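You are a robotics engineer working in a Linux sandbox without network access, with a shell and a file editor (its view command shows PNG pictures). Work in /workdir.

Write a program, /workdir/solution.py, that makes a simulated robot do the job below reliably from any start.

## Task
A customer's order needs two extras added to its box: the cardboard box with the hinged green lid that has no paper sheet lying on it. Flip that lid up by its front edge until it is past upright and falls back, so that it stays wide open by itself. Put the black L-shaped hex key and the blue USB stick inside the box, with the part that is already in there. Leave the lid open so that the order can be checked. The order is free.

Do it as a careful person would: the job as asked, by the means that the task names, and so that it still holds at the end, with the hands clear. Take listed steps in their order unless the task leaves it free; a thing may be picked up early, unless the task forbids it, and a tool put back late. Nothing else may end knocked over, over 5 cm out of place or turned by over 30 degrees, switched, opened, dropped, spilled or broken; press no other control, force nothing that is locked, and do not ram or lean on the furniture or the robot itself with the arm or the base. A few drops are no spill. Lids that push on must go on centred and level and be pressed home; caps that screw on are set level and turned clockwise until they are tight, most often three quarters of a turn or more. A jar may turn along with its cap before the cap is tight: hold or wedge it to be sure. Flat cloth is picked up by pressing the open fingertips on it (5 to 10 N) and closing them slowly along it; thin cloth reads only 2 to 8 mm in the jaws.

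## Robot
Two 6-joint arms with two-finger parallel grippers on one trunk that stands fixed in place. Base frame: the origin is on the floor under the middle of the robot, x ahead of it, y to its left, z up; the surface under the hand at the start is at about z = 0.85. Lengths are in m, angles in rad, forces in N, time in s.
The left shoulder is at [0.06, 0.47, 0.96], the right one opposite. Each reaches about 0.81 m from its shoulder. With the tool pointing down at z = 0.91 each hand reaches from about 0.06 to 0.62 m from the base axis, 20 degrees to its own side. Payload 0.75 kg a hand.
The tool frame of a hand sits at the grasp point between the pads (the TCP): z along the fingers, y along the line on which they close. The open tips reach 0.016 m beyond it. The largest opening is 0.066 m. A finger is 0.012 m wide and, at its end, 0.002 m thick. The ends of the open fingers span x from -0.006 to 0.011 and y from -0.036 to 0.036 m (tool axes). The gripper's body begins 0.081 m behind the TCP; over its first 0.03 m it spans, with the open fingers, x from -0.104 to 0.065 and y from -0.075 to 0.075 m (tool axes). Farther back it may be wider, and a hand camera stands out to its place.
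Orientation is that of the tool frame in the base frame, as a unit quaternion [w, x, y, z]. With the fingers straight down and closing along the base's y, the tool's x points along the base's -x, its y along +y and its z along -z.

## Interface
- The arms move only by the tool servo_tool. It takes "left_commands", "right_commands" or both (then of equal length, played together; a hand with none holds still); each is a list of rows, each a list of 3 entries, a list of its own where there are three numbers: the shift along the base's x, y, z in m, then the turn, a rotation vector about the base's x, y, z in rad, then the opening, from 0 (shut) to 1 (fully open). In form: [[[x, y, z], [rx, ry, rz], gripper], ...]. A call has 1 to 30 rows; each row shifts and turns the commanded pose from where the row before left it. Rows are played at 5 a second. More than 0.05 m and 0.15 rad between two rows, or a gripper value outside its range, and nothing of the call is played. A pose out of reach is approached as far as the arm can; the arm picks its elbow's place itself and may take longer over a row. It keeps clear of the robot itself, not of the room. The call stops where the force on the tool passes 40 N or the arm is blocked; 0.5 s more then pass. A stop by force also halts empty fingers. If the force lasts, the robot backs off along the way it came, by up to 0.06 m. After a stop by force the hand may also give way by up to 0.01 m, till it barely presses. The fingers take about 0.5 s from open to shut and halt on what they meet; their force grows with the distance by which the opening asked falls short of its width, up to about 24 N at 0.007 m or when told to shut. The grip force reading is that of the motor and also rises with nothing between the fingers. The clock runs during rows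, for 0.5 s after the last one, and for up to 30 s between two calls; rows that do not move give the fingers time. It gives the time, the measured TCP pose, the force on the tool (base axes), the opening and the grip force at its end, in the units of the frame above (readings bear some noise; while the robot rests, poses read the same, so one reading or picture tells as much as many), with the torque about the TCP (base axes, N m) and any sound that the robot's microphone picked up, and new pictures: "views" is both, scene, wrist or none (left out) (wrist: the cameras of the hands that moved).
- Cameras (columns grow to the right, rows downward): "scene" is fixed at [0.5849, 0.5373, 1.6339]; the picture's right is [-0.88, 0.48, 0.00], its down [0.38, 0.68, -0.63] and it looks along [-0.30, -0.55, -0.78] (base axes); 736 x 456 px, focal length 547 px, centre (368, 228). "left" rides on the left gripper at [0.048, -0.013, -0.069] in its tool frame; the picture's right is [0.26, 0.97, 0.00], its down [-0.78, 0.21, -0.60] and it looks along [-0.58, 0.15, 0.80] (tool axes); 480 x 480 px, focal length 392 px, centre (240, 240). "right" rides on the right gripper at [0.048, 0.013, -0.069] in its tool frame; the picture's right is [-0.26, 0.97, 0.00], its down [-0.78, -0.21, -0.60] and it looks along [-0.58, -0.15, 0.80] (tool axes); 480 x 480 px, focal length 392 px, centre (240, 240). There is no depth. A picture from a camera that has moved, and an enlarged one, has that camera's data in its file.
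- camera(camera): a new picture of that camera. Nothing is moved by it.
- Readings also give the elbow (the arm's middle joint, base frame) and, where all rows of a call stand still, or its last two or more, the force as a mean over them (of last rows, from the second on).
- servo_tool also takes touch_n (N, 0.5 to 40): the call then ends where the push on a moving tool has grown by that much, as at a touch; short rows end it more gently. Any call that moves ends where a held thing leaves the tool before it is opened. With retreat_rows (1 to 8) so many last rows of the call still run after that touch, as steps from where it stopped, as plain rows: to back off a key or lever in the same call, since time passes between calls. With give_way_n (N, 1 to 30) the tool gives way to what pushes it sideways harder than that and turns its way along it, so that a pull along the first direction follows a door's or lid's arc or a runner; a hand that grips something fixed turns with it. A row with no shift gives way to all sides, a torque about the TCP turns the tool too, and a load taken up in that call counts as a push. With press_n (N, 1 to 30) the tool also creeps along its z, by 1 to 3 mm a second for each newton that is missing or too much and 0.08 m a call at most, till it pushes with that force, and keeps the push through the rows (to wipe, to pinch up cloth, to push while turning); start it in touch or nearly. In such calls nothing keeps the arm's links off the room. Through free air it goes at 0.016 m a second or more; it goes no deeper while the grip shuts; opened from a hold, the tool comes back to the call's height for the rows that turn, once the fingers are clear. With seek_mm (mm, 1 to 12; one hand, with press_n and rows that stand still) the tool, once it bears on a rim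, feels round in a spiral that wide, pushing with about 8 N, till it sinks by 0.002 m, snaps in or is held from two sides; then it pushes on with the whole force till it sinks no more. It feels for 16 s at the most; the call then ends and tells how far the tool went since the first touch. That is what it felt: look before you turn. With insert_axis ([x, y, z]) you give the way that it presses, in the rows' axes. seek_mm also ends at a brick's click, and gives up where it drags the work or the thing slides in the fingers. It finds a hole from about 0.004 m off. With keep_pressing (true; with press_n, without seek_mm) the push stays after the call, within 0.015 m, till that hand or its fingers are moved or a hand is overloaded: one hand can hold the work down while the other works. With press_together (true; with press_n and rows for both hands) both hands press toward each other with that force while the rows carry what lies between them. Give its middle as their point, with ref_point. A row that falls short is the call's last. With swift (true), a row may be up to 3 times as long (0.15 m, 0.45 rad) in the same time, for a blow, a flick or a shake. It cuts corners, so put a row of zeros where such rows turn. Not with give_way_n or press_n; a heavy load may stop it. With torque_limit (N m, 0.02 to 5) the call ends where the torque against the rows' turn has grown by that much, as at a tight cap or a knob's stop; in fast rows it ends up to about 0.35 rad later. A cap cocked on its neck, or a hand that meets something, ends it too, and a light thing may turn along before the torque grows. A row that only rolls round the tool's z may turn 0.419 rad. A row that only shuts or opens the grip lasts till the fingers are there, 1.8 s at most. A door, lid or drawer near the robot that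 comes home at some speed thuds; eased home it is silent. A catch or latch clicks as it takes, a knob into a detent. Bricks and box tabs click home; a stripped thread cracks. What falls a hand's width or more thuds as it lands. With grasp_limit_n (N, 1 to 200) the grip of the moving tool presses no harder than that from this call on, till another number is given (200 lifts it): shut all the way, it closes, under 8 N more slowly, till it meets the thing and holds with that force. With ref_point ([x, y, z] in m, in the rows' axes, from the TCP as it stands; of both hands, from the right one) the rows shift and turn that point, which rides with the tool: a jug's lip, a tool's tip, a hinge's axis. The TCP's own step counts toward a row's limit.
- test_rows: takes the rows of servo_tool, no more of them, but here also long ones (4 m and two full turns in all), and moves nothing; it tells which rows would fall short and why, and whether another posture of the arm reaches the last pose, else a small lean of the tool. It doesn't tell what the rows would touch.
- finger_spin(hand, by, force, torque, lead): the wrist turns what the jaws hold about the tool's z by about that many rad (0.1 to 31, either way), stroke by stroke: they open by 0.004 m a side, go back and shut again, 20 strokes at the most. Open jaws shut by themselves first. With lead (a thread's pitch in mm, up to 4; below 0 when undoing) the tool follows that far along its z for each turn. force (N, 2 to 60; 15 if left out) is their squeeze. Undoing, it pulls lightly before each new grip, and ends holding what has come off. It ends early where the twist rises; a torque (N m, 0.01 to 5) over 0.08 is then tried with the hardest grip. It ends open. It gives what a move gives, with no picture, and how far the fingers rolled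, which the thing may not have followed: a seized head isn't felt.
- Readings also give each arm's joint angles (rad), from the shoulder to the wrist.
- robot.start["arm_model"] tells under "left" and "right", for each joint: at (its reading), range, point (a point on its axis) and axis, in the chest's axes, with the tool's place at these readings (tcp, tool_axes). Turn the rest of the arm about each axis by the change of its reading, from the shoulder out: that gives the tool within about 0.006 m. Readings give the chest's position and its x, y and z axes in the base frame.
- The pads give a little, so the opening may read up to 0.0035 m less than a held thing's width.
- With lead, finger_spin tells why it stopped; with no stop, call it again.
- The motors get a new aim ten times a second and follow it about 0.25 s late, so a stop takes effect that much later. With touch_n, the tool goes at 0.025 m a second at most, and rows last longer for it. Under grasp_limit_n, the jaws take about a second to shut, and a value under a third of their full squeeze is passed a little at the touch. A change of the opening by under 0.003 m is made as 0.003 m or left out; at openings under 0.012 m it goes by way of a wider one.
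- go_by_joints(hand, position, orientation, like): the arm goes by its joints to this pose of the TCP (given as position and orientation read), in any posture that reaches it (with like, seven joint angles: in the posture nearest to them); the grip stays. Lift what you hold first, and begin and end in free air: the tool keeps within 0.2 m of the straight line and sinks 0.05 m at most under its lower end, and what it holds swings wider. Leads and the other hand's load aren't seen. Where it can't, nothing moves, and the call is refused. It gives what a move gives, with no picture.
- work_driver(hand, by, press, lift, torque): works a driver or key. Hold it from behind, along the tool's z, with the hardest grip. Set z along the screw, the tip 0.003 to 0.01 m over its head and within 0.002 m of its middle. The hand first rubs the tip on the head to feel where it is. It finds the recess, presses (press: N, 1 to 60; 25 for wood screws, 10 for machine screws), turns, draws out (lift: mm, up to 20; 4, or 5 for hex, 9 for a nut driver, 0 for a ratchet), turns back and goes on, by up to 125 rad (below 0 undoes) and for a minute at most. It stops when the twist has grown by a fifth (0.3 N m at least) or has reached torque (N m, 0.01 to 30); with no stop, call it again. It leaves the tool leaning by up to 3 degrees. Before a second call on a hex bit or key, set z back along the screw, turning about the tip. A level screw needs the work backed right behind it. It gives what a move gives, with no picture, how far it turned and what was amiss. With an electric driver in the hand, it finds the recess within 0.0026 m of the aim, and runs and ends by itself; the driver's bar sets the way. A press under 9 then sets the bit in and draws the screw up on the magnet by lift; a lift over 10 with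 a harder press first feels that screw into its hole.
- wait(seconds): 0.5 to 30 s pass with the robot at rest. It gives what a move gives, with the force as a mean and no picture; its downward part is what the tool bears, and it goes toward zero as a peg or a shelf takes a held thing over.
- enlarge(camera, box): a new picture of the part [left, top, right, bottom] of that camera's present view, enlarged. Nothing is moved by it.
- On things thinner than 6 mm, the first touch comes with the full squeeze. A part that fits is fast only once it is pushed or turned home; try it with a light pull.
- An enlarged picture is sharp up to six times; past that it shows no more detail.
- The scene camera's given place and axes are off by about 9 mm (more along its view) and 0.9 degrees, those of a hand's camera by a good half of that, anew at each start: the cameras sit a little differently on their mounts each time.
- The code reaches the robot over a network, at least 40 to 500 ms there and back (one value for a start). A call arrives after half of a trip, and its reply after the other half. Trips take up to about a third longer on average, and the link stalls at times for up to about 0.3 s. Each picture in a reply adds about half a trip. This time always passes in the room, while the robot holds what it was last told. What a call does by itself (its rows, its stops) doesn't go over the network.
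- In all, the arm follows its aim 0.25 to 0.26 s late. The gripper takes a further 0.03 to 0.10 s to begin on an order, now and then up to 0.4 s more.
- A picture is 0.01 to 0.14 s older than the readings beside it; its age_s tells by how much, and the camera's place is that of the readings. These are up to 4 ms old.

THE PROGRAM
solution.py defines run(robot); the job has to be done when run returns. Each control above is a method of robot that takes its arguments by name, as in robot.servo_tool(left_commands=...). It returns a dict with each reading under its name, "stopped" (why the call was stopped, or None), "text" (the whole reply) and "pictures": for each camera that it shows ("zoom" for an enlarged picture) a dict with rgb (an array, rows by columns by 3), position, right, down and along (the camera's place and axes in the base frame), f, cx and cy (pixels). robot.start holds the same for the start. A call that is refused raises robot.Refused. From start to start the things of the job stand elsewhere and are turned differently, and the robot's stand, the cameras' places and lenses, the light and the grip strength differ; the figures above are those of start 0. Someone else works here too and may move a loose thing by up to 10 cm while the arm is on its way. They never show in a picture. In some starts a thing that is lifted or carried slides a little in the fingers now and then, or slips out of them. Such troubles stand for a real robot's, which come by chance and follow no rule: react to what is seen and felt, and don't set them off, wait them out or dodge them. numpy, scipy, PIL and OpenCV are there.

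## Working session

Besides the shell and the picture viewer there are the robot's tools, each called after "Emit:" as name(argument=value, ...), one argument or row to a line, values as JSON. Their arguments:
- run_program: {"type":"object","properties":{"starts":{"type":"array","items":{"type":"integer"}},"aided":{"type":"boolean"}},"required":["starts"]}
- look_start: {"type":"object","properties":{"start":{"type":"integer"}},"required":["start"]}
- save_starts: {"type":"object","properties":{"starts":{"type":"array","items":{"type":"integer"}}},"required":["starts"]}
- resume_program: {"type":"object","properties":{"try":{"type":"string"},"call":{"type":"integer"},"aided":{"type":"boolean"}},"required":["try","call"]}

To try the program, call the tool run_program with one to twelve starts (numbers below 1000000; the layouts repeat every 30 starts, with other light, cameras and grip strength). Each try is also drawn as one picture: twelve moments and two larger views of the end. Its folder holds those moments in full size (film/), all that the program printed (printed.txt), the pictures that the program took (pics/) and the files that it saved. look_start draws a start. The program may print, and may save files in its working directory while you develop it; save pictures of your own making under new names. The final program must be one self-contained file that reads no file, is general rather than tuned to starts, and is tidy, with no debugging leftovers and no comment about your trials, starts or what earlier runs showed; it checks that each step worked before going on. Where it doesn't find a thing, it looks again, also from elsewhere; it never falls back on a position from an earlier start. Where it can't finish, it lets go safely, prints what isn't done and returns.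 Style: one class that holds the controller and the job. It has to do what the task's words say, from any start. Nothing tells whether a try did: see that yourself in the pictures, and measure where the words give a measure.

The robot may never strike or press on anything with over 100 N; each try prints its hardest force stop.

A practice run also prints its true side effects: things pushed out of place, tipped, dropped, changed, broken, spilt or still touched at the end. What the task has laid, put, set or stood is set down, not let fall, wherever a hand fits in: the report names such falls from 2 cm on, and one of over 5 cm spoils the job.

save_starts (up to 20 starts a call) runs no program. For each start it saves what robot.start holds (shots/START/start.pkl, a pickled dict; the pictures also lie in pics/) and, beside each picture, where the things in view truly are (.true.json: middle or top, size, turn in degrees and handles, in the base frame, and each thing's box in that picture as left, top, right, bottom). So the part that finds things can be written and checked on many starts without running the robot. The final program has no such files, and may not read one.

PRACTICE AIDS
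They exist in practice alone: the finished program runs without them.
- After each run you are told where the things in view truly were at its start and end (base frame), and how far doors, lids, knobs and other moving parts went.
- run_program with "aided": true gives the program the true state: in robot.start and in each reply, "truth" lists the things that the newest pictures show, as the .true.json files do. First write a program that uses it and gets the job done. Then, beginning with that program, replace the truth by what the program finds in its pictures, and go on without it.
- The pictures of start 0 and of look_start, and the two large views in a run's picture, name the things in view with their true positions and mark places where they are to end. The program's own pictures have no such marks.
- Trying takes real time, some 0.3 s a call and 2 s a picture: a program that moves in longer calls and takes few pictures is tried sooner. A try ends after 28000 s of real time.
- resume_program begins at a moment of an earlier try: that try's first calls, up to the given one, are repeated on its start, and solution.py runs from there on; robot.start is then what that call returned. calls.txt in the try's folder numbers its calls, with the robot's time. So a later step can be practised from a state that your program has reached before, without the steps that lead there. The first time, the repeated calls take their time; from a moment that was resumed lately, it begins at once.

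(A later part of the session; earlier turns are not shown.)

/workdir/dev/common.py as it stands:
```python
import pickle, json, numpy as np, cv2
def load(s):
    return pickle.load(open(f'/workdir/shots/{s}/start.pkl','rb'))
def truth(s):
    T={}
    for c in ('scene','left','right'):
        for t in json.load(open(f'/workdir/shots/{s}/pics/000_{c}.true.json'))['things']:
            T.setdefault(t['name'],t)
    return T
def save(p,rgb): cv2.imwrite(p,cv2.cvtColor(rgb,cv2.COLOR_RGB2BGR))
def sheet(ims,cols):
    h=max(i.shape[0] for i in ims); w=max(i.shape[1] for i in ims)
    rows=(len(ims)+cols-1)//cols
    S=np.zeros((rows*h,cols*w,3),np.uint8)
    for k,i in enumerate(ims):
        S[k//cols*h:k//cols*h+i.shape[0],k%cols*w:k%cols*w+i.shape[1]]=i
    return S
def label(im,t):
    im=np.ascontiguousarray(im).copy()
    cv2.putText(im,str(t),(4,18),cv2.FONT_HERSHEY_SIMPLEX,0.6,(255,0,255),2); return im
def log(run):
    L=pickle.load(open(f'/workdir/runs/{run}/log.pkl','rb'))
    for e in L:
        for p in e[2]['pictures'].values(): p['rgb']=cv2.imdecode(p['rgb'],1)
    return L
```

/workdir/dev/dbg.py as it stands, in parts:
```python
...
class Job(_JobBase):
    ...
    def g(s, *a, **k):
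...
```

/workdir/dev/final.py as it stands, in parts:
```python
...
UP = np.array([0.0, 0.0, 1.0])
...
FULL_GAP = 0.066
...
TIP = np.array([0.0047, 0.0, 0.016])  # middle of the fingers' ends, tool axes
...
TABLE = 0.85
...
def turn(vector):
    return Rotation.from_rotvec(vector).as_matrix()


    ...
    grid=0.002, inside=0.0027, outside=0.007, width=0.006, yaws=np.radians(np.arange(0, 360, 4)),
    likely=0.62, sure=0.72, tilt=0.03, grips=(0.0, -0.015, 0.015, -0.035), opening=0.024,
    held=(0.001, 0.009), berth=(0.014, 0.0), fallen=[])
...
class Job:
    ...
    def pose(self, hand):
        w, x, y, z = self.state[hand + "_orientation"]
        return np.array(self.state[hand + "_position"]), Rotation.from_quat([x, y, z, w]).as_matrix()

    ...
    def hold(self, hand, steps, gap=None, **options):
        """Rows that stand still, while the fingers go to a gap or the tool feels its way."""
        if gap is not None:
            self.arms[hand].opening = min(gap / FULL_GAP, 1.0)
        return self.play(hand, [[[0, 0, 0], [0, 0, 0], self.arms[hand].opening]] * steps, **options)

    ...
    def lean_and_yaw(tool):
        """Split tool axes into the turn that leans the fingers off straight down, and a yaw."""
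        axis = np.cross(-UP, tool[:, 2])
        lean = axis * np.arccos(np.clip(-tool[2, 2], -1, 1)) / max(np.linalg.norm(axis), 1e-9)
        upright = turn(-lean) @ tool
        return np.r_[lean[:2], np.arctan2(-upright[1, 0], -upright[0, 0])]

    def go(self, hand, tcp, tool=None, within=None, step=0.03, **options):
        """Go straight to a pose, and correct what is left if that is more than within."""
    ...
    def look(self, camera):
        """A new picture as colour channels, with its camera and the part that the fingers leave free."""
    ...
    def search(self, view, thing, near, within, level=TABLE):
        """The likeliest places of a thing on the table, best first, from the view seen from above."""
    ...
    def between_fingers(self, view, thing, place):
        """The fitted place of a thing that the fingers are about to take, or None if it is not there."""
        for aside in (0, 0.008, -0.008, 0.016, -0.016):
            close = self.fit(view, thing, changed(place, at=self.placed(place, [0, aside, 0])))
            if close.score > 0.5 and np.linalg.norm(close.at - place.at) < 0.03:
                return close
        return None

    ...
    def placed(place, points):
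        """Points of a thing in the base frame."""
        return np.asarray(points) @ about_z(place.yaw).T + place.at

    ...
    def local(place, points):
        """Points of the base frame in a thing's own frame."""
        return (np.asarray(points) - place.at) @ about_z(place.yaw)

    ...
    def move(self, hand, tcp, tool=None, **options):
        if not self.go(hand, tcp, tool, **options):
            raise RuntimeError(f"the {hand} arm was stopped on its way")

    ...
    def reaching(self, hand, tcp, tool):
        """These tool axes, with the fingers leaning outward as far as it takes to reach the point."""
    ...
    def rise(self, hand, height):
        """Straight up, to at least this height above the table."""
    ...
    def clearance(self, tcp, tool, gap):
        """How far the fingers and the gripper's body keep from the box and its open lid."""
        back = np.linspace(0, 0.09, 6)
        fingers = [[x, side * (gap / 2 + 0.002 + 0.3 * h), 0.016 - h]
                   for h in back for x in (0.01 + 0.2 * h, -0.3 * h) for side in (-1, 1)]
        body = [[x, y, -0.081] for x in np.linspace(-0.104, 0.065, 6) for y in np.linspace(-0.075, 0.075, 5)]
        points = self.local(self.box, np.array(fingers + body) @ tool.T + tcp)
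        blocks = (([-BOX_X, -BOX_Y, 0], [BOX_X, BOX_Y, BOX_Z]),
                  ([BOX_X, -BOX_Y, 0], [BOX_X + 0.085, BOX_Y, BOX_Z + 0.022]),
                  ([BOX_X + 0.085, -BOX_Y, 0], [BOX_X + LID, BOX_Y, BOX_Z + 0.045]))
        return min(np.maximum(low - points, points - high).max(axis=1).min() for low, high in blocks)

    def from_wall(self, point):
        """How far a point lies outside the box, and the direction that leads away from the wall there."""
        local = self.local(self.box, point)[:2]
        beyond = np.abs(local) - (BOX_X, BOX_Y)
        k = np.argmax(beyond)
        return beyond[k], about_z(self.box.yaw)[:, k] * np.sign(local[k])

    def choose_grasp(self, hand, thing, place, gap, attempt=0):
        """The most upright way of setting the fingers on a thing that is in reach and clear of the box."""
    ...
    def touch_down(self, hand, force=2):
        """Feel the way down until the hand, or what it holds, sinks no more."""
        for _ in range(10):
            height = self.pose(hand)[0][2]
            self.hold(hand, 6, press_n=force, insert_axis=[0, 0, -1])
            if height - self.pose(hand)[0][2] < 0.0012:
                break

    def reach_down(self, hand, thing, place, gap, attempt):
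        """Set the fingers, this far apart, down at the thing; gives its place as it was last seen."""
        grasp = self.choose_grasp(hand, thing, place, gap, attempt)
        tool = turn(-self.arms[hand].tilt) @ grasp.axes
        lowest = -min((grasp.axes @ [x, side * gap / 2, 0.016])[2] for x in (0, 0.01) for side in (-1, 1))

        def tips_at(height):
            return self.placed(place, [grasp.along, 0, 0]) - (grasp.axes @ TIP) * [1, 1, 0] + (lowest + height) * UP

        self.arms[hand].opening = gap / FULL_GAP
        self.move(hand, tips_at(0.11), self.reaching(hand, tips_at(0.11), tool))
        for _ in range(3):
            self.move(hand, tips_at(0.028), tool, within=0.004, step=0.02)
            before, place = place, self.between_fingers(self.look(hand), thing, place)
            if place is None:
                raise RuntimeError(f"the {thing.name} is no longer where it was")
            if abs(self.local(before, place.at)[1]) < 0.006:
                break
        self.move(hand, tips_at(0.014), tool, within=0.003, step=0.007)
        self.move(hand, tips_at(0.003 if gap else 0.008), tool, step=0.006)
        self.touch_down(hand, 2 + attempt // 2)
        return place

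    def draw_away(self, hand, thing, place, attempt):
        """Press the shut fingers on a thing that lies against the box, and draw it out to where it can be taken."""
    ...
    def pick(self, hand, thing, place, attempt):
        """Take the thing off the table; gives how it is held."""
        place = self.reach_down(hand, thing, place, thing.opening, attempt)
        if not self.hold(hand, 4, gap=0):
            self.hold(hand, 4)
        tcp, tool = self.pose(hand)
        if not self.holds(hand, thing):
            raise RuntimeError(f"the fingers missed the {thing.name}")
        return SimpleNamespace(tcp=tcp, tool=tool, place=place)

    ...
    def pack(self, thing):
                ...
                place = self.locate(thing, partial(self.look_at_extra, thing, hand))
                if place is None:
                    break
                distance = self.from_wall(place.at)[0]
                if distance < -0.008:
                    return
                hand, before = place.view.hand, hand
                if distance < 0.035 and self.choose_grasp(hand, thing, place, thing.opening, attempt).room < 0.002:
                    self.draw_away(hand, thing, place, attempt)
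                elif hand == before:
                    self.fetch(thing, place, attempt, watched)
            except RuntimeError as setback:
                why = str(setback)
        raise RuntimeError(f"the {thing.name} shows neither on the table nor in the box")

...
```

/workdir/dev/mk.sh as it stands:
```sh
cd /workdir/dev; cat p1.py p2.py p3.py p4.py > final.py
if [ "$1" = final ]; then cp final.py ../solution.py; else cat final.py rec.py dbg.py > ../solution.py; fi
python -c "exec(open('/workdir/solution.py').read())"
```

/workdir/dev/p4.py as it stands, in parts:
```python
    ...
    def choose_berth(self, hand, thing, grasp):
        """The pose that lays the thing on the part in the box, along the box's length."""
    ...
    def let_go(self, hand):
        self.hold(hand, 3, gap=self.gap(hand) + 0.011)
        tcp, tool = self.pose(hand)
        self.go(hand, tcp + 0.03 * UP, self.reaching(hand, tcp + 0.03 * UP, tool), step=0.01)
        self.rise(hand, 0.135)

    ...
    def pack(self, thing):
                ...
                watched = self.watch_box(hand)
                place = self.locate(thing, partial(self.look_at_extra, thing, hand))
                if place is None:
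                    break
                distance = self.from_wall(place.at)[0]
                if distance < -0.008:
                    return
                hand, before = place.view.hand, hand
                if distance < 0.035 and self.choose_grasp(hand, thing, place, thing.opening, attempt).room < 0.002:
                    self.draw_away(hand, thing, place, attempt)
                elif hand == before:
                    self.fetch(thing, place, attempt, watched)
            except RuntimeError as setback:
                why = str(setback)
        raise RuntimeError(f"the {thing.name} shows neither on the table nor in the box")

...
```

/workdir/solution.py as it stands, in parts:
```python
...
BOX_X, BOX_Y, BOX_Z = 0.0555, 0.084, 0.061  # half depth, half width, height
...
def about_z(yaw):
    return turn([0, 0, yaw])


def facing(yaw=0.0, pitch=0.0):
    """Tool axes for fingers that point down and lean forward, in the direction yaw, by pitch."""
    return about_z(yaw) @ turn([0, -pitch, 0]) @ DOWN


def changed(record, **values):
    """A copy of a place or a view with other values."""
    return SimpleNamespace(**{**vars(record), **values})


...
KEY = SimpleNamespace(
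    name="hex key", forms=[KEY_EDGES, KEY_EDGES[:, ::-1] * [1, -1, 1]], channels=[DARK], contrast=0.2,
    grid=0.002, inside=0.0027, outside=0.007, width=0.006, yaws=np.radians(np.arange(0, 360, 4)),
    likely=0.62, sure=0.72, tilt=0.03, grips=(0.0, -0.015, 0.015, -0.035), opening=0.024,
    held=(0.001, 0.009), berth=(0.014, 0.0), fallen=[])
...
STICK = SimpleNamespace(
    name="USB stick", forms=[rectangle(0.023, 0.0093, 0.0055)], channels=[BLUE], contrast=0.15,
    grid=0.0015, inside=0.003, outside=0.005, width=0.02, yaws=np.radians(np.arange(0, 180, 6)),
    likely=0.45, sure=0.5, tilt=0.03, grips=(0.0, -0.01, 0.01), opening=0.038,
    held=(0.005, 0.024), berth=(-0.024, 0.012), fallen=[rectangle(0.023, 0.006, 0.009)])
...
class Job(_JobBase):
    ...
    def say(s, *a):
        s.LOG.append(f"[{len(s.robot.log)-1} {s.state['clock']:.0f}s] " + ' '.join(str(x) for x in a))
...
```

```bash
cd /workdir; grep -vE "\] (fit|share|> loc|locate|carry|watch|lid_a|> open|across)" runs/028_start63/dbg.txt | cut -c1-230
```

```text
[3 384s] > pack (USB stick)
[5 387s] spot (view, open box, <[365.7  26.6 846.8] yaw -4 tilt [0. 0.] s 1.00 h ->) -> <[364.7  26.1 845. ] yaw -4 tilt [-0.6 -0.9] s 0.96 h 0>  
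[5 387s] open_box  -> None   box[365.  27.] lid 165.0 hex[391.  96. 906.]t161 usb[372. -68. 854.]t0
[5 387s] shows_inside (USB stick) -> False  
[6 387s] spot (view, open box, <[364.7  26.1 845. ] yaw -4 tilt [-0.6 -0.9] s 0.96 h 0>, 0.150) -> <[376.6  19.5 843.4] yaw -2 tilt [-0.   0.9] s 0.89 h 0>  
[6 387s] choose_grasp (right, USB stick, <[358.2 -72.2 850. ] yaw 40 tilt [0. 0.] s 1.00 h ->, 0.038) -> along -0.01 room 3.6 R[ 22.9 -27.2  40.1]  
[8 389s] spot (view, USB stick, <[358.2 -72.2 850. ] yaw 40 tilt [0. 0.] s 1.00 h ->) -> <[379.  -73.7 846.2] yaw -3 tilt [-1.4 -1.2] s 0.75 h 0>  
[8 389s] choose_grasp (right, USB stick, <[379.  -73.7 846.2] yaw -3 tilt [-1.4 -1.2] s 0.75 h 0>, 0.038, 0) -> along 0.0 room -5.1 R[20.  -0.9 -2.7]  
[8 389s] > draw_away (right, USB stick, <[379.  -73.7 846.2] yaw -3 tilt [-1.4 -1.2] s 0.75 h 0>, 0)
[8 389s] choose_grasp (right, USB stick, <[379.  -73.7 846.2] yaw -3 tilt [-1.4 -1.2] s 0.75 h 0>, 0, 0) -> along 0.0 room 7.3 R[11.4 -0.5 -2.7]  
[12 397s] between_fingers (view, USB stick, <[379.  -73.7 846.2] yaw -3 tilt [-1.4 -1.2] s 0.75 h 0>) -> <[379.4 -70.4 845.4] yaw -3 tilt [-1.7 -1.2] s 0.61 h 1>  
[16 403s] hold (right, 6) -> True tcp [385.5 -73.1 875.5] gap 0.0 F [-0.4 -2.2  5.4] 
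[16 403s] touch_down (right, 2) -> None tcp [385.5 -73.1 875.5] gap 0.0 F [-0.4 -2.2  5.4] 
[19 407s] draw_away  -> None   box[366.  30.] lid 165.0 hex[391.  99. 906.]t161 usb[ 368. -106.  854.]t0
[22 412s] spot (view, open box, <[364.7  26.1 845. ] yaw -4 tilt [-0.6 -0.9] s 0.96 h 0>) -> <[366.1  29.4 845.5] yaw -3 tilt [-0.4 -1.1] s 0.96 h 0>  
[22 412s] open_box  -> None   box[366.  30.] lid 165.0 hex[391.  99. 906.]t161 usb[ 368. -106.  854.]t0
[22 412s] shows_inside (USB stick) -> False  
[23 412s] spot (view, open box, <[366.1  29.4 845.5] yaw -3 tilt [-0.4 -1.1] s 0.96 h 0>, 0.150) -> <[377.4  22.4 844.4] yaw -1 tilt [-0.2  0.8] s 0.89 h 0>  
[23 412s] choose_grasp (right, USB stick, <[377.5 -96.2 846.2] yaw -3 tilt [-1.4 -1.2] s 0.75 h 0>, 0.038) -> along 0.0 room 3.6 R[ 0.  -0.  -2.7]  
[25 417s] spot (view, USB stick, <[377.5 -96.2 846.2] yaw -3 tilt [-1.4 -1.2] s 0.75 h 0>) -> <[ 374.3 -109.3  841.4] yaw -3 tilt [-0.3 -1.3] s 0.79 h 0>  
[25 417s] > pick (right, USB stick, <[ 374.3 -109.3  841.4] yaw -3 tilt [-0.3 -1.3] s 0.79 h 0>, 1)
[25 417s] choose_grasp (right, USB stick, <[ 374.3 -109.3  841.4] yaw -3 tilt [-0.3 -1.3] s 0.79 h 0>, 0.038, 1) -> along 0.0 room 11.5 R[ 0.  -0.  -2.8]  
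[28 420s] between_fingers (view, USB stick, <[ 374.3 -109.3  841.4] yaw -3 tilt [-0.3 -1.3] s 0.79 h 0>) -> <[ 374.1 -108.1  847.2] yaw -3 tilt [-0.  -0.4] s 0.78 h 0>  
[31 425s] hold (right, 6) -> True tcp [ 377.8 -107.9  866.4] gap 37.4 F [-0.8 -2.6  6.2] 
[31 425s] touch_down (right, 2) -> None tcp [ 377.8 -107.9  866.4] gap 37.4 F [-0.8 -2.6  6.2] 
[32 427s] hold (right, 4) -> True tcp [ 377.6 -107.4  866.4] gap 16.9 F [ 0.  -0.8  5.8] 
[32 427s] pick  -> ns tcp [ 377.6 -107.4  866.4] gap 16.9 F [ 0.  -0.8  5.8]  box[366.  30.] lid 165.0 hex[391.  99. 906.]t161 usb[ 369. -105.  855.]t0
[32 427s] > put_in_box (right, USB stick, ns, <[377.4  22.4 844.4] yaw -1 tilt [-0.2  0.8] s 0.89 h 0>)
[32 427s] choose_berth (right, USB stick, ns) -> ([341.9  14.6 905. ], R[  2.6  -1.5 -92.3])  
[37 435s] spot (view, open box, <[366.1  29.4 845.5] yaw -3 tilt [-0.4 -1.1] s 0.96 h 0>, 0.150) -> <[377.  23. 842.] yaw -1 tilt [0.2 1. ] s 0.85 h 0>  
[40 440s] hold (right, 6) -> True tcp [341.3  16.6 906.9] gap 16.9 F [3.7 4.5 6.6] 
[41 442s] hold (right, 6) -> True tcp [341.3  16.5 904.5] gap 16.7 F [1.6 3.9 6.8] 
[42 444s] hold (right, 6) -> True tcp [341.2  16.5 904.4] gap 16.7 F [4.4 8.  9.5] 
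[42 444s] touch_down (right) -> None tcp [341.2  16.5 904.4] gap 16.7 F [4.4 8.  9.5] 
[43 446s] hold (right, 3) -> True tcp [342.6  16.6 904.7] gap 27.7 F [12.5 21.3  7.3] 
[45 449s] let_go (right) -> None tcp [340.9  15.5 986. ] gap 27.7 F [-0.7 -0.8 -7.8] 
[45 449s] put_in_box  -> None   box[366.  30.] lid 165.0 hex[391.  99. 906.]t161 usb[342.  29. 892.]t0
[48 457s] spot (view, open box, <[366.1  29.4 845.5] yaw -3 tilt [-0.4 -1.1] s 0.96 h 0>) -> <[366.1  29.5 845.7] yaw -3 tilt [-0.4 -1.1] s 0.96 h 0>  
[48 457s] open_box  -> None   box[366.  30.] lid 165.0 hex[391.  99. 906.]t161 usb[342.  29. 892.]t0
[48 457s] shows_inside (USB stick) -> True  
[48 457s] pack  -> None   box[366.  30.] lid 165.0 hex[391.  99. 906.]t161 usb[342.  29. 892.]t0
```

```bash
cd /workdir/dev; python mkres.py 027_start63 KEY 48
```

```text
([0.3717, 0.0437, 0.8438], 3.0) [0.3912, 0.1466, 0.9448]
```

Emit:
resume_program(
  try="027_start63",
  call=48,
  aided=true,
)

```text
start 63: the program ran to its end; ended at 214 s after 96 calls; force stops 0; side effects: none; picture: runs/029_start63/film.png
truly, at the start (base frame, m): large stock box lid middle [0.356, 0.05, 0.91], turned to -0.0 degrees (shut 0.0, open 165.0); hex key middle [0.35, 0.249, 0.852], turned 103.0 degrees; usb stick middle [0.345, -0.117, 0.854], turned -44.0 degrees; large stock box middle [0.36, 0.05, 0.88], turned -90.0 degrees; rubber stamp middle [0.53, -0.09, 0.889], turned -82.0 degrees; kitchen scale tare button middle [0.527, 0.021, 0.869], slid to -0.0 (shut 0.0, open 0.002); demo flyer middle [0.385, 0.47, 0.85], its own corners [[0.3, 0.373, 0.85], [0.448, 0.358, 0.85], [0.47, 0.567, 0.85], [0.322, 0.582, 0.85]], 100% lying open; pen middle [0.59, 0.22, 0.855], turned -10.0 degrees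; ink pad middle [0.59, -0.19, 0.858], turned -94.0 degrees; kitchen scale middle [0.61, 0.08, 0.859], turned -87.0 degrees; grey laptop right key middle [0.625, 0.373, 0.873], slid to -0.0 (shut 0.0, open 0.002)
truly, at the end (base frame, m): large stock box lid middle [0.481, 0.027, 0.928], turned to 165.0 degrees (shut 0.0, open 165.0); hex key middle [0.388, 0.013, 0.89], turned 88.0 degrees; large stock box top [0.368, 0.031, 0.852], turned -92.0 degrees; usb stick middle [0.345, -0.117, 0.854], turned -44.0 degrees; demo flyer middle [0.385, 0.47, 0.85], its own corners [[0.3, 0.373, 0.85], [0.448, 0.358, 0.85], [0.47, 0.567, 0.85], [0.322, 0.582, 0.85]], 100% lying open; index card middle [0.53, -0.37, 0.851], turned -85.0 degrees; rubber stamp middle [0.53, -0.09, 0.889], turned -82.0 degrees; ink pad middle [0.59, -0.19, 0.858], turned -94.0 degrees; large guide block middle [0.368, 0.031, 0.87], turned -90.0 degrees; large stock box middle [0.368, 0.031, 0.88], turned -92.0 degrees; grey laptop right key middle [0.625, 0.373, 0.873], slid to -0.0 (shut 0.0, open 0.002); grey laptop end key middle [0.642, 0.373, 0.873], slid to -0.0 (shut 0.0, open 0.002); grey laptop shift key middle [0.642, 0.407, 0.873], slid to -0.0 (shut 0.0, open 0.002); grey laptop pgdn key middle [0.66, 0.373, 0.873], slid to -0.0 (shut 0.0, open 0.002); grey laptop enter key middle [0.66, 0.402, 0.873], slid to -0.0 (shut 0.0, open 0.002); grey laptop space key middle [0.623, 0.522, 0.873], slid to -0.0 (shut 0.0, open 0.002)
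truly, parts that move: large stock box lid turns from 0 (shut) to 165 (open) degrees: -0 at the start, -0 to 165 on the way, 165 at the end; kitchen scale tare button slides from 0 (shut) to 2 (open) mm: -0 at the start, -0 to -0 on the way, -0 at the end; grey laptop right key slides from 0 (shut) to 2 (open) mm: -0 at the start, -0 to -0 on the way, -0 at the end; grey laptop up key slides from 0 (shut) to 2 (open) mm: -0 at the start, -0 to -0 on the way, -0 at the end; grey laptop down key slides from 0 (shut) to 2 (open) mm: -0 at the start, -0 to -0 on the way, -0 at the end; grey laptop left key slides from 0 (shut) to 2 (open) mm: -0 at the start, -0 to -0 on the way, -0 at the end; grey laptop ctrl key slides from 0 (shut) to 2 (open) mm: -0 at the start, -0 to -0 on the way, -0 at the end; grey laptop alt key slides from 0 (shut) to 2 (open) mm: -0 at the start, -0 to -0 on the way, -0 at the end
```

```bash
cd /workdir; cat > dev/brief.sh <<'E'
grep -E "\] (spot \(view, (hex|USB)|choose_grasp|between|touch_down|pick |draw_away|put_in_box|shows_inside|!|STOP|DROP|take_off)" $(ls -d /workdir/runs/$1*)/dbg.txt | sed -E 's/\(view, [^<]*<[^>]*->\)//; s/\((left|right), [^<]*<[^>]*(->|[0-9]>)/(\1/; s/ tilt \[[^]]*\]//g' | cut -c1-170
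E
bash dev/brief.sh 029
```

```text
[5 79s] shows_inside (hex key) -> False  
[6 79s] choose_grasp (left, 0.024) -> along 0.015 room 1.7 R[-4.4 -3.7 40.1]  
[8 82s] spot  -> <[414.7 148.9 850.3] yaw 158 s 0.90 h 0>  
[8 82s] choose_grasp (left, 0.024, 0) -> along 0.015 room 1.7 R[ -8.3  -5.3 -21.6]  
[8 82s] choose_grasp (left, 0, 0) -> along 0.0 room 1.3 R[ -3.   -7.5 -21.6]  
[11 87s] between_fingers (view, hex key, <[414.7 148.9 850.3] yaw 158 s 0.90 h 0>) -> None  
[12 90s] ! draw_away the hex key is no longer where it was  box[369.  49.] lid 159.0 hex[416. 133. 852.]t0 usb[ 345. -117.  854.]t0
[15 94s] shows_inside (hex key) -> False  
[16 94s] choose_grasp (left, 0.024) -> along 0.015 room 1.6 R[ -8.3  -5.3 -21.6]  
[18 96s] spot (view, hex key, <[414.7 148.9 850.3] yaw 158 s 0.90 h 0>) -> <[415.4 149.1 849.9] yaw 158 s 0.90 h 0>  
[18 96s] choose_grasp (left, 0.024, 1) -> along 0.015 room 1.7 R[ -8.3  -5.3 -21.7]  
[18 96s] choose_grasp (left, 0, 1) -> along 0.0 room 1.4 R[ -3.   -7.5 -21.7]  
[22 102s] between_fingers (view, hex key, <[415.4 149.1 849.9] yaw 158 s 0.90 h 0>) -> <[413.9 145.3 854.2] yaw 158 s 0.66 h 4>  
[26 108s] touch_down (left, 2) -> None tcp [414.2 145.8 877.7] gap 0.0 F [3.4 3.5 9.8] 
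[28 112s] draw_away  -> None   box[369.  41.] lid 165.0 hex[412. 138. 852.]t0 usb[ 345. -117.  854.]t0
[31 116s] shows_inside (hex key) -> False  
[32 116s] choose_grasp (left, 0.024) -> along 0.0 room 7.4 R[  0.   -0.  -21.7]  
[34 120s] spot (view, hex key, <[414.2 171.5 849.9] yaw 158 s 0.90 h 0>) -> <[409.5 152.6 850.5] yaw 156 s 0.90 h 0>  
[34 120s] choose_grasp (left, 0.024, 2) -> along -0.015 room 4.4 R[-11.7 -12.4 -23.6]  
[34 120s] choose_grasp (left, 0.024, 2) -> along -0.015 room 4.4 R[-11.7 -12.4 -23.6]  
[38 125s] between_fingers (view, hex key, <[409.5 152.6 850.5] yaw 156 s 0.90 h 0>) -> <[405.1 152.6 854.7] yaw 156 s 0.76 h 3>  
[42 132s] touch_down (left, 3) -> None tcp [419.6 150.2 876.9] gap 24.1 F [1.4 2.8 8.9] 
[43 134s] ! pick the fingers missed the hex key  box[369.  40.] lid 165.0 hex[412. 138. 853.]t0 usb[ 345. -117.  854.]t0
[49 143s] shows_inside (hex key) -> False  
[50 143s] choose_grasp (left, 0.024) -> along 0.015 room 3.0 R[  0.   -0.  -23.6]  
[52 146s] spot (view, hex key, <[409.5 152.6 850.5] yaw 156 s 0.90 h 0>) -> <[411.7 154.3 850. ] yaw 156 s 0.90 h 0>  
[52 146s] choose_grasp (left, 0.024, 3) -> along -0.015 room 3.0 R[ -6.5 -14.7 -23.8]  
[52 146s] choose_grasp (left, 0.024, 3) -> along -0.015 room 3.0 R[ -6.5 -14.7 -23.8]  
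[56 152s] between_fingers (view, hex key, <[411.7 154.3 850. ] yaw 156 s 0.90 h 0>) -> <[405.1 151.1 855.1] yaw 156 s 0.73 h 3>  
[61 160s] touch_down (left, 3) -> None tcp [418.9 142.9 878.9] gap 23.6 F [-0.5  3.   7.3] 
[62 162s] ! pick the fingers missed the hex key  box[366.  32.] lid 165.0 hex[412. 138. 852.]t0 usb[ 345. -117.  854.]t0
[68 171s] shows_inside (hex key) -> False  
[69 171s] choose_grasp (left, 0.024) -> along 0.0 room 11.4 R[ -3.2  -7.3 -23.8]  
[71 175s] spot (view, hex key, <[411.7 154.3 850. ] yaw 156 s 0.90 h 0>) -> <[408.4 152.1 849.4] yaw 156 s 0.92 h 0>  
[71 175s] choose_grasp (left, 0.024, 4) -> along 0.015 room 12.1 R[  0.   -0.  -23.8]  
[74 178s] between_fingers (view, hex key, <[408.4 152.1 849.4] yaw 156 s 0.92 h 0>) -> <[407.1 151.7 851.3] yaw 156 s 0.86 h 0>  
[78 185s] touch_down (left, 4) -> None tcp [397.6 155.8 865.8] gap 23.6 F [ 3.4 -2.4  9.4] 
[79 187s] pick  -> ns tcp [399.  158.1 865.8] gap 4.7 F [-0.1  2.2  7.4]  box[366.  32.] lid 165.0 hex[413. 140. 853.]t1 usb[ 345. -117.  854.]t0
[89 203s] touch_down (left) -> None tcp [401.4  30.1 903.5] gap 4.7 F [ 2.7 -3.4  7.7] 
[92 209s] put_in_box  -> None   box[368.  31.] lid 165.0 hex[388.  13. 890.]t0 usb[ 345. -117.  854.]t0
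[95 211s] shows_inside (hex key) -> True  
```

```bash
cd /workdir/dev; python - <<'P'
def sub(f,a,b):
    s=open(f).read(); assert s.count(a)==1,(f,a,s.count(a)); open(f,'w').write(s.replace(a,b))
s=open('p4.py').read()
a=s.index("    def reach_down("); b=s.index("        if not self.hold(hand, 4, gap=0):")
s=s[:a]+'''    def draw_away(self, hand, thing, place):
        """Set the fingertips on a thing that lies against the box, and draw it out to where it can be taken."""
        gap, outward = 0.008, self.from_wall(place.at)[1]
        grasp = self.choose_grasp(hand, thing, place, gap)
        tool = turn(-self.arms[hand].tilt) @ grasp.axes
        tcp = np.r_[self.placed(place, [grasp.along, 0, 0])[:2], TABLE] - grasp.axes @ TIP
        self.arms[hand].opening = gap / FULL_GAP
        for out, height in ((0.025, 0.11), (0.025, 0.025), (0, 0.016)):
            point = tcp + out * outward + height * UP
            self.move(hand, point, self.reaching(hand, point, tool), within=0.003, step=0.02)
        self.touch_down(hand)
        self.go(hand, self.pose(hand)[0] + 0.045 * outward, step=0.008, press_n=3, insert_axis=[0, 0, -1])
        self.rise(hand, 0.135)

    def pick(self, hand, thing, place, attempt):
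        """Take the thing off the table; gives how it is held."""
        grasp = self.choose_grasp(hand, thing, place, thing.opening, attempt)
        tool = turn(-self.arms[hand].tilt) @ grasp.axes
        lowest = -min((grasp.axes @ [x, side * thing.opening / 2, 0.016])[2] for x in (0, 0.01) for side in (-1, 1))

        def tips_at(height):
            return self.placed(place, [grasp.along, 0, 0]) - (grasp.axes @ TIP) * [1, 1, 0] + (lowest + height) * UP

        self.arms[hand].opening = thing.opening / FULL_GAP
        self.move(hand, tips_at(0.11), self.reaching(hand, tips_at(0.11), tool))
        for _ in range(3):
            self.move(hand, tips_at(0.028), tool, within=0.004, step=0.02)
            before, place = place, self.between_fingers(self.look(hand), thing, place)
            if place is None:
                raise RuntimeError(f"the {thing.name} is no longer where it was")
            if abs(self.local(before, place.at)[1]) < 0.006:
                break
        self.move(hand, tips_at(0.014), tool, within=0.003, step=0.007)
        self.move(hand, tips_at(0.003), tool, step=0.006)
        self.touch_down(hand, 2 + attempt // 2)
'''+s[b:]
open('p4.py','w').write(s)
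sub('p4.py',"self.draw_away(hand, thing, place, attempt)","self.draw_away(hand, thing, place)")
sub('p4.py',"""        return min(np.maximum(low - points, points - high).max(axis=1).min() for low, high in blocks)
""","""        doubt = [0.004, 0.004, 0]
        return min((np.maximum(low - points, points - high) - doubt).max(axis=1).min() for low, high in blocks)
""")
sub('p1.py',"grips=(0.0, -0.015, 0.015, -0.035), opening","grips=(0.0, -0.015, 0.015, -0.035, 0.023), opening")
P
bash mk.sh final
cat > cmpgrasp.py <<'P'
"""old and new choice of grasp for every logged pick"""
import sys,re,glob,numpy as np
from common import log
import pickle
new={}; exec(open('final.py').read(),new)
old={}; exec(''.join(open(f'old/v2/p{k}.py').read() for k in (1,2,3,4)),old)
NS=new['SimpleNamespace']; R=[]; st=NS(start=log('026_start39')[0][2])
N,O=new['Job'](st),old['Job'](st)
for d in sorted(sum([glob.glob('/workdir/runs/'+a+'*/dbg.txt') for a in sys.argv[1:]],[])):
    box=None
    for l in open(d):
        m=re.search(r'lid_angle \(<\[(.*?)\] yaw (\S+)',l)
        if m: box=NS(at=np.array(m[1].split(),float)/1e3,yaw=np.radians(float(m[2])))
        m=re.search(r'> pick \((\w+), (.*?), <\[(.*?)\] yaw (\S+)',l)
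        if m and box:
            p=NS(at=np.array(m[3].split(),float)/1e3,yaw=np.radians(float(m[4]))); k='KEY' if 'hex' in m[2] else 'STICK'
            N.box=O.box=box; g=N.choose_grasp(m[1],new[k],p,new[k].opening); a,y,t=O.choose_grasp(m[1],old[k],p)
            R.append((round(g.room*1e3,1),round(N.from_wall(p.at)[0]*1e3),d.split('/')[-2],k,abs(a-g.along)>1e-6 or np.abs(t-g.axes).max()>1e-6,a,g.along,np.round(np.degrees(N.lean_and_yaw(t))),np.round(np.degrees(N.lean_and_yaw(g.axes)))))
print(len(R),'changed',sum(r[4] for r in R),'min dist',sorted(r[1] for r in R)[:8])
for r in sorted(R,key=lambda r:r[0])[:5]+[r for r in R if r[4]][:12]: print(*r)
P
python cmpgrasp.py 015 016 017 018 019 025 026; python mkres.py 027_start63 KEY 48
```

```text
112 changed 3 min dist [44, 45, 46, 46, 49, 50, 52, 53]
4.4 46 018_start55 STICK False 0.0 0.0 [  9. -13.  33.] [  9. -13.  33.]
4.7 44 016_start14 STICK True -0.01 0.0 [ 1. -8.  5.] [ 6. -7.  5.]
4.9 46 018_start28 STICK True 0.0 0.0 [ 0. -0. 22.] [ 5.  2. 22.]
5.0 45 017_start25 STICK False 0.0 0.0 [  9. -14.  32.] [  9. -14.  32.]
6.8 49 017_start20 KEY True 0.0 0.0 [  0.  -0. -19.] [ -3.  -8. -19.]
4.7 44 016_start14 STICK True -0.01 0.0 [ 1. -8.  5.] [ 6. -7.  5.]
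6.8 49 017_start20 KEY True 0.0 0.0 [  0.  -0. -19.] [ -3.  -8. -19.]
4.9 46 018_start28 STICK True 0.0 0.0 [ 0. -0. 22.] [ 5.  2. 22.]
([0.3717, 0.0437, 0.8438], 3.0) [0.3912, 0.1466, 0.9448]
```

Emit:
resume_program(
  try="027_start63",
  call=48,
  aided=true,
)

```text
start 63: the program ran to its end; ended at 179 s after 72 calls; force stops 0; side effects: none; picture: runs/030_start63/film.png
truly, at the start (base frame, m): large stock box lid middle [0.356, 0.05, 0.91], turned to -0.0 degrees (shut 0.0, open 165.0); hex key middle [0.35, 0.249, 0.852], turned 103.0 degrees; usb stick middle [0.345, -0.117, 0.854], turned -44.0 degrees; large stock box middle [0.36, 0.05, 0.88], turned -90.0 degrees; rubber stamp middle [0.53, -0.09, 0.889], turned -82.0 degrees; kitchen scale tare button middle [0.527, 0.021, 0.869], slid to -0.0 (shut 0.0, open 0.002); demo flyer middle [0.385, 0.47, 0.85], its own corners [[0.3, 0.373, 0.85], [0.448, 0.358, 0.85], [0.47, 0.567, 0.85], [0.322, 0.582, 0.85]], 100% lying open; pen middle [0.59, 0.22, 0.855], turned -10.0 degrees; ink pad middle [0.59, -0.19, 0.858], turned -94.0 degrees; kitchen scale middle [0.61, 0.08, 0.859], turned -87.0 degrees; grey laptop right key middle [0.625, 0.373, 0.873], slid to -0.0 (shut 0.0, open 0.002)
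truly, at the end (base frame, m): large stock box lid middle [0.479, 0.037, 0.933], turned to 160.0 degrees (shut 0.0, open 165.0); hex key middle [0.383, 0.028, 0.89], turned 88.0 degrees; large stock box top [0.368, 0.036, 0.852], turned -90.0 degrees; usb stick middle [0.345, -0.117, 0.854], turned -44.0 degrees; demo flyer middle [0.385, 0.47, 0.85], its own corners [[0.3, 0.373, 0.85], [0.448, 0.358, 0.85], [0.47, 0.567, 0.85], [0.322, 0.582, 0.85]], 100% lying open; index card middle [0.53, -0.37, 0.851], turned -85.0 degrees; rubber stamp middle [0.53, -0.09, 0.889], turned -82.0 degrees; ink pad middle [0.59, -0.19, 0.858], turned -94.0 degrees; large guide block middle [0.368, 0.036, 0.87], turned -88.0 degrees; large stock box middle [0.368, 0.036, 0.88], turned -90.0 degrees; grey laptop right key middle [0.625, 0.373, 0.873], slid to -0.0 (shut 0.0, open 0.002); grey laptop end key middle [0.642, 0.373, 0.873], slid to -0.0 (shut 0.0, open 0.002); grey laptop shift key middle [0.642, 0.407, 0.873], slid to -0.0 (shut 0.0, open 0.002); grey laptop pgdn key middle [0.66, 0.373, 0.873], slid to -0.0 (shut 0.0, open 0.002); grey laptop enter key middle [0.66, 0.402, 0.873], slid to -0.0 (shut 0.0, open 0.002); grey laptop space key middle [0.623, 0.522, 0.873], slid to -0.0 (shut 0.0, open 0.002)
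truly, parts that move: large stock box lid turns from 0 (shut) to 165 (open) degrees: -0 at the start, -0 to 160 on the way, 160 at the end; kitchen scale tare button slides from 0 (shut) to 2 (open) mm: -0 at the start, -0 to -0 on the way, -0 at the end; grey laptop right key slides from 0 (shut) to 2 (open) mm: -0 at the start, -0 to -0 on the way, -0 at the end; grey laptop pgdn key slides from 0 (shut) to 2 (open) mm: -0 at the start, -0 to -0 on the way, -0 at the end; grey laptop shift key slides from 0 (shut) to 2 (open) mm: -0 at the start, -0 to -0 on the way, -0 at the end; grey laptop enter key slides from 0 (shut) to 2 (open) mm: -0 at the start, -0 to -0 on the way, -0 at the end; grey laptop backslash key slides from 0 (shut) to 2 (open) mm: -0 at the start, -0 to -0 on the way, -0 at the end; grey laptop pgup key slides from 0 (shut) to 2 (open) mm: -0 at the start, -0 to -0 on the way, -0 at the end
```

```bash
cd /workdir; bash dev/brief.sh 030
```

```text
[5 79s] shows_inside (hex key) -> False  
[6 79s] choose_grasp (left, 0.024) -> along 0.023 room 1.6 R[-4.4 -3.7 40.1]  
[8 82s] spot  -> <[414.6 149.1 850.5] yaw 158 s 0.91 h 0>  
[8 82s] choose_grasp (left, 0.024, 0) -> along 0.023 room 2.3 R[-10.6   4.2 -21.7]  
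[8 82s] choose_grasp (left, 0.024, 0) -> along 0.023 room 2.3 R[-10.6   4.2 -21.7]  
[12 88s] between_fingers (view, hex key, <[414.6 149.1 850.5] yaw 158 s 0.91 h 0>) -> <[410.9 148.3 851.6] yaw 159 s 0.73 h 0>  
[17 97s] touch_down (left, 2) -> None tcp [395.5 159.7 873.5] gap 23.6 F [3.1 0.4 8.7] 
[18 99s] ! pick the fingers missed the hex key  box[369.  46.] lid 159.3 hex[416. 133. 852.]t0 usb[ 345. -117.  854.]t0
[24 108s] shows_inside (hex key) -> False  
[25 108s] choose_grasp (left, 0.024) -> along 0.023 room 1.6 R[ -5.3   2.1 -21.7]  
[27 110s] spot (view, hex key, <[414.6 149.1 850.5] yaw 158 s 0.91 h 0>) -> <[414.6 148.6 849.9] yaw 159 s 0.89 h 0>  
[27 110s] choose_grasp (left, 0.024, 1) -> along 0.023 room 3.1 R[ -8.2  -5.5 -20.9]  
[27 110s] choose_grasp (left, 0.024, 1) -> along 0.023 room 3.1 R[ -8.2  -5.5 -20.9]  
[31 117s] between_fingers (view, hex key, <[414.6 148.6 849.9] yaw 159 s 0.89 h 0>) -> <[409.9 146.  852.6] yaw 159 s 0.81 h 0>  
[35 122s] touch_down (left, 2) -> None tcp [391.2 156.8 877.6] gap 23.2 F [0.  4.4 7. ] 
[36 124s] ! pick the fingers missed the hex key  box[369.  44.] lid 159.5 hex[415. 132. 852.]t0 usb[ 345. -117.  854.]t0
[42 134s] shows_inside (hex key) -> False  
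[43 134s] choose_grasp (left, 0.024) -> along 0.015 room 2.2 R[ -8.2  -5.5 -20.9]  
[45 136s] spot (view, hex key, <[414.6 148.6 849.9] yaw 159 s 0.89 h 0>) -> <[414.5 148.5 850.6] yaw 159 s 0.86 h 0>  
[45 136s] choose_grasp (left, 0.024, 2) -> along 0.015 room 2.1 R[ -8.2  -5.4 -21.1]  
[45 136s] choose_grasp (left, 0.024, 2) -> along 0.015 room 2.1 R[ -8.2  -5.4 -21.1]  
[49 142s] between_fingers (view, hex key, <[414.5 148.5 850.6] yaw 159 s 0.86 h 0>) -> <[409.7 145.6 852.7] yaw 159 s 0.82 h 0>  
[56 154s] touch_down (left, 3) -> None tcp [395.9 151.2 869. ] gap 23.9 F [0.  4.3 8.1] 
[57 156s] pick  -> ns tcp [395.  149.1 868.2] gap 4.7 F [ 4.2 -1.   8.9]  box[368.  36.] lid 159.9 hex[414. 128. 852.]t0 usb[ 345. -117.  854.]t0
[65 169s] touch_down (left) -> None tcp [399.4  49.8 912.8] gap 4.4 F [ 1.3 -3.1  7.2] 
[68 174s] put_in_box  -> None   box[368.  36.] lid 160.0 hex[383.  28. 890.]t4 usb[ 345. -117.  854.]t0
[71 176s] shows_inside (hex key) -> True  
```

```bash
cd /workdir/dev; sed -i 's/thing.opening, attempt).room < 0.002:/thing.opening, attempt).room < 0.006:/' p4.py
cat > lay.py <<'P'


_Logged = Job
class Job(_Logged):
    plan = None
    def put_in_box(s, hand, thing, grasp, watched):
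        if s.plan is None:
            s.g = np.random.default_rng(int(s.robot.start['pictures']['scene']['f'] * 10))
            s.plan = {KEY.name: 2, STICK.name: 2}
        if not s.plan[thing.name]:
            return super().put_in_box(hand, thing, grasp, watched)
        s.plan[thing.name] -= 1
        side = np.sign(s.local(s.box, grasp.tcp)[1])
        berth, tool = s.choose_berth(hand, thing, grasp)
        heading = s.g.choice([0, np.pi]) + s.g.uniform(-0.4, 0.4) * s.plan[thing.name]
        spins = [about_z(s.box.yaw + heading + k * np.pi - grasp.place.yaw) for k in (0, 1)]
        spin = min(spins, key=lambda R: abs(s.lean_and_yaw(R @ grasp.tool)[2]))
        tool = facing(s.lean_and_yaw(spin @ grasp.tool)[2])
        pts = grasp.place.edges.reshape(-1, 3) * [1.3 if thing is STICK else 1, 1, 1]
        reach = -(side * (s.placed(grasp.place, pts) - grasp.tcp) @ spin.T @ about_z(s.box.yaw)[:, 1]).min()
        x = s.g.uniform(-0.02, 0.02)
        def at(out, h): return np.r_[s.placed(s.box, [x, side * (BOX_Y + out), 0])[:2], grasp.tcp[2] + h]
        s.go(hand, grasp.tcp + 0.02 * UP); s.go(hand, at(0.09, 0.02), tool)
        s.go(hand, at(max(reach, 0.024) + 0.003, 0.004), tool, within=0.003); s.touch_down(hand); s.let_go(hand)
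        if reach < 0.024:
            lean = about_z(s.box.yaw) @ turn([-side * 0.45, 0, 0]) @ about_z(-s.box.yaw) @ facing(s.box.yaw)
            s.arms[hand].opening = 0
            s.go(hand, at(0.06, 0.1), lean); s.go(hand, at(0.06, 0.003), lean, within=0.002); s.touch_down(hand)
            p = at(2 * reach + 0.011, 0); p[2] = s.pose(hand)[0][2] + 0.001
            s.go(hand, p, lean, step=0.008); s.go(hand, at(0.06, 0.02), lean); s.rise(hand, 0.135)
        s.arms[hand].opening = 1.0
        s.say('DROP', thing.name, round(reach * 1e3)); s.spot_at = at(0.02, 0) * [1, 1, 0] + TABLE * UP
        s.last_seen[thing.name] = changed(grasp.place, at=s.spot_at)
        globals()['TRIES'] += 2
P
bash mk.sh; cat lay.py >> ../solution.py; python -c "exec(open('/workdir/solution.py').read())"
```

```text
(no output)
```

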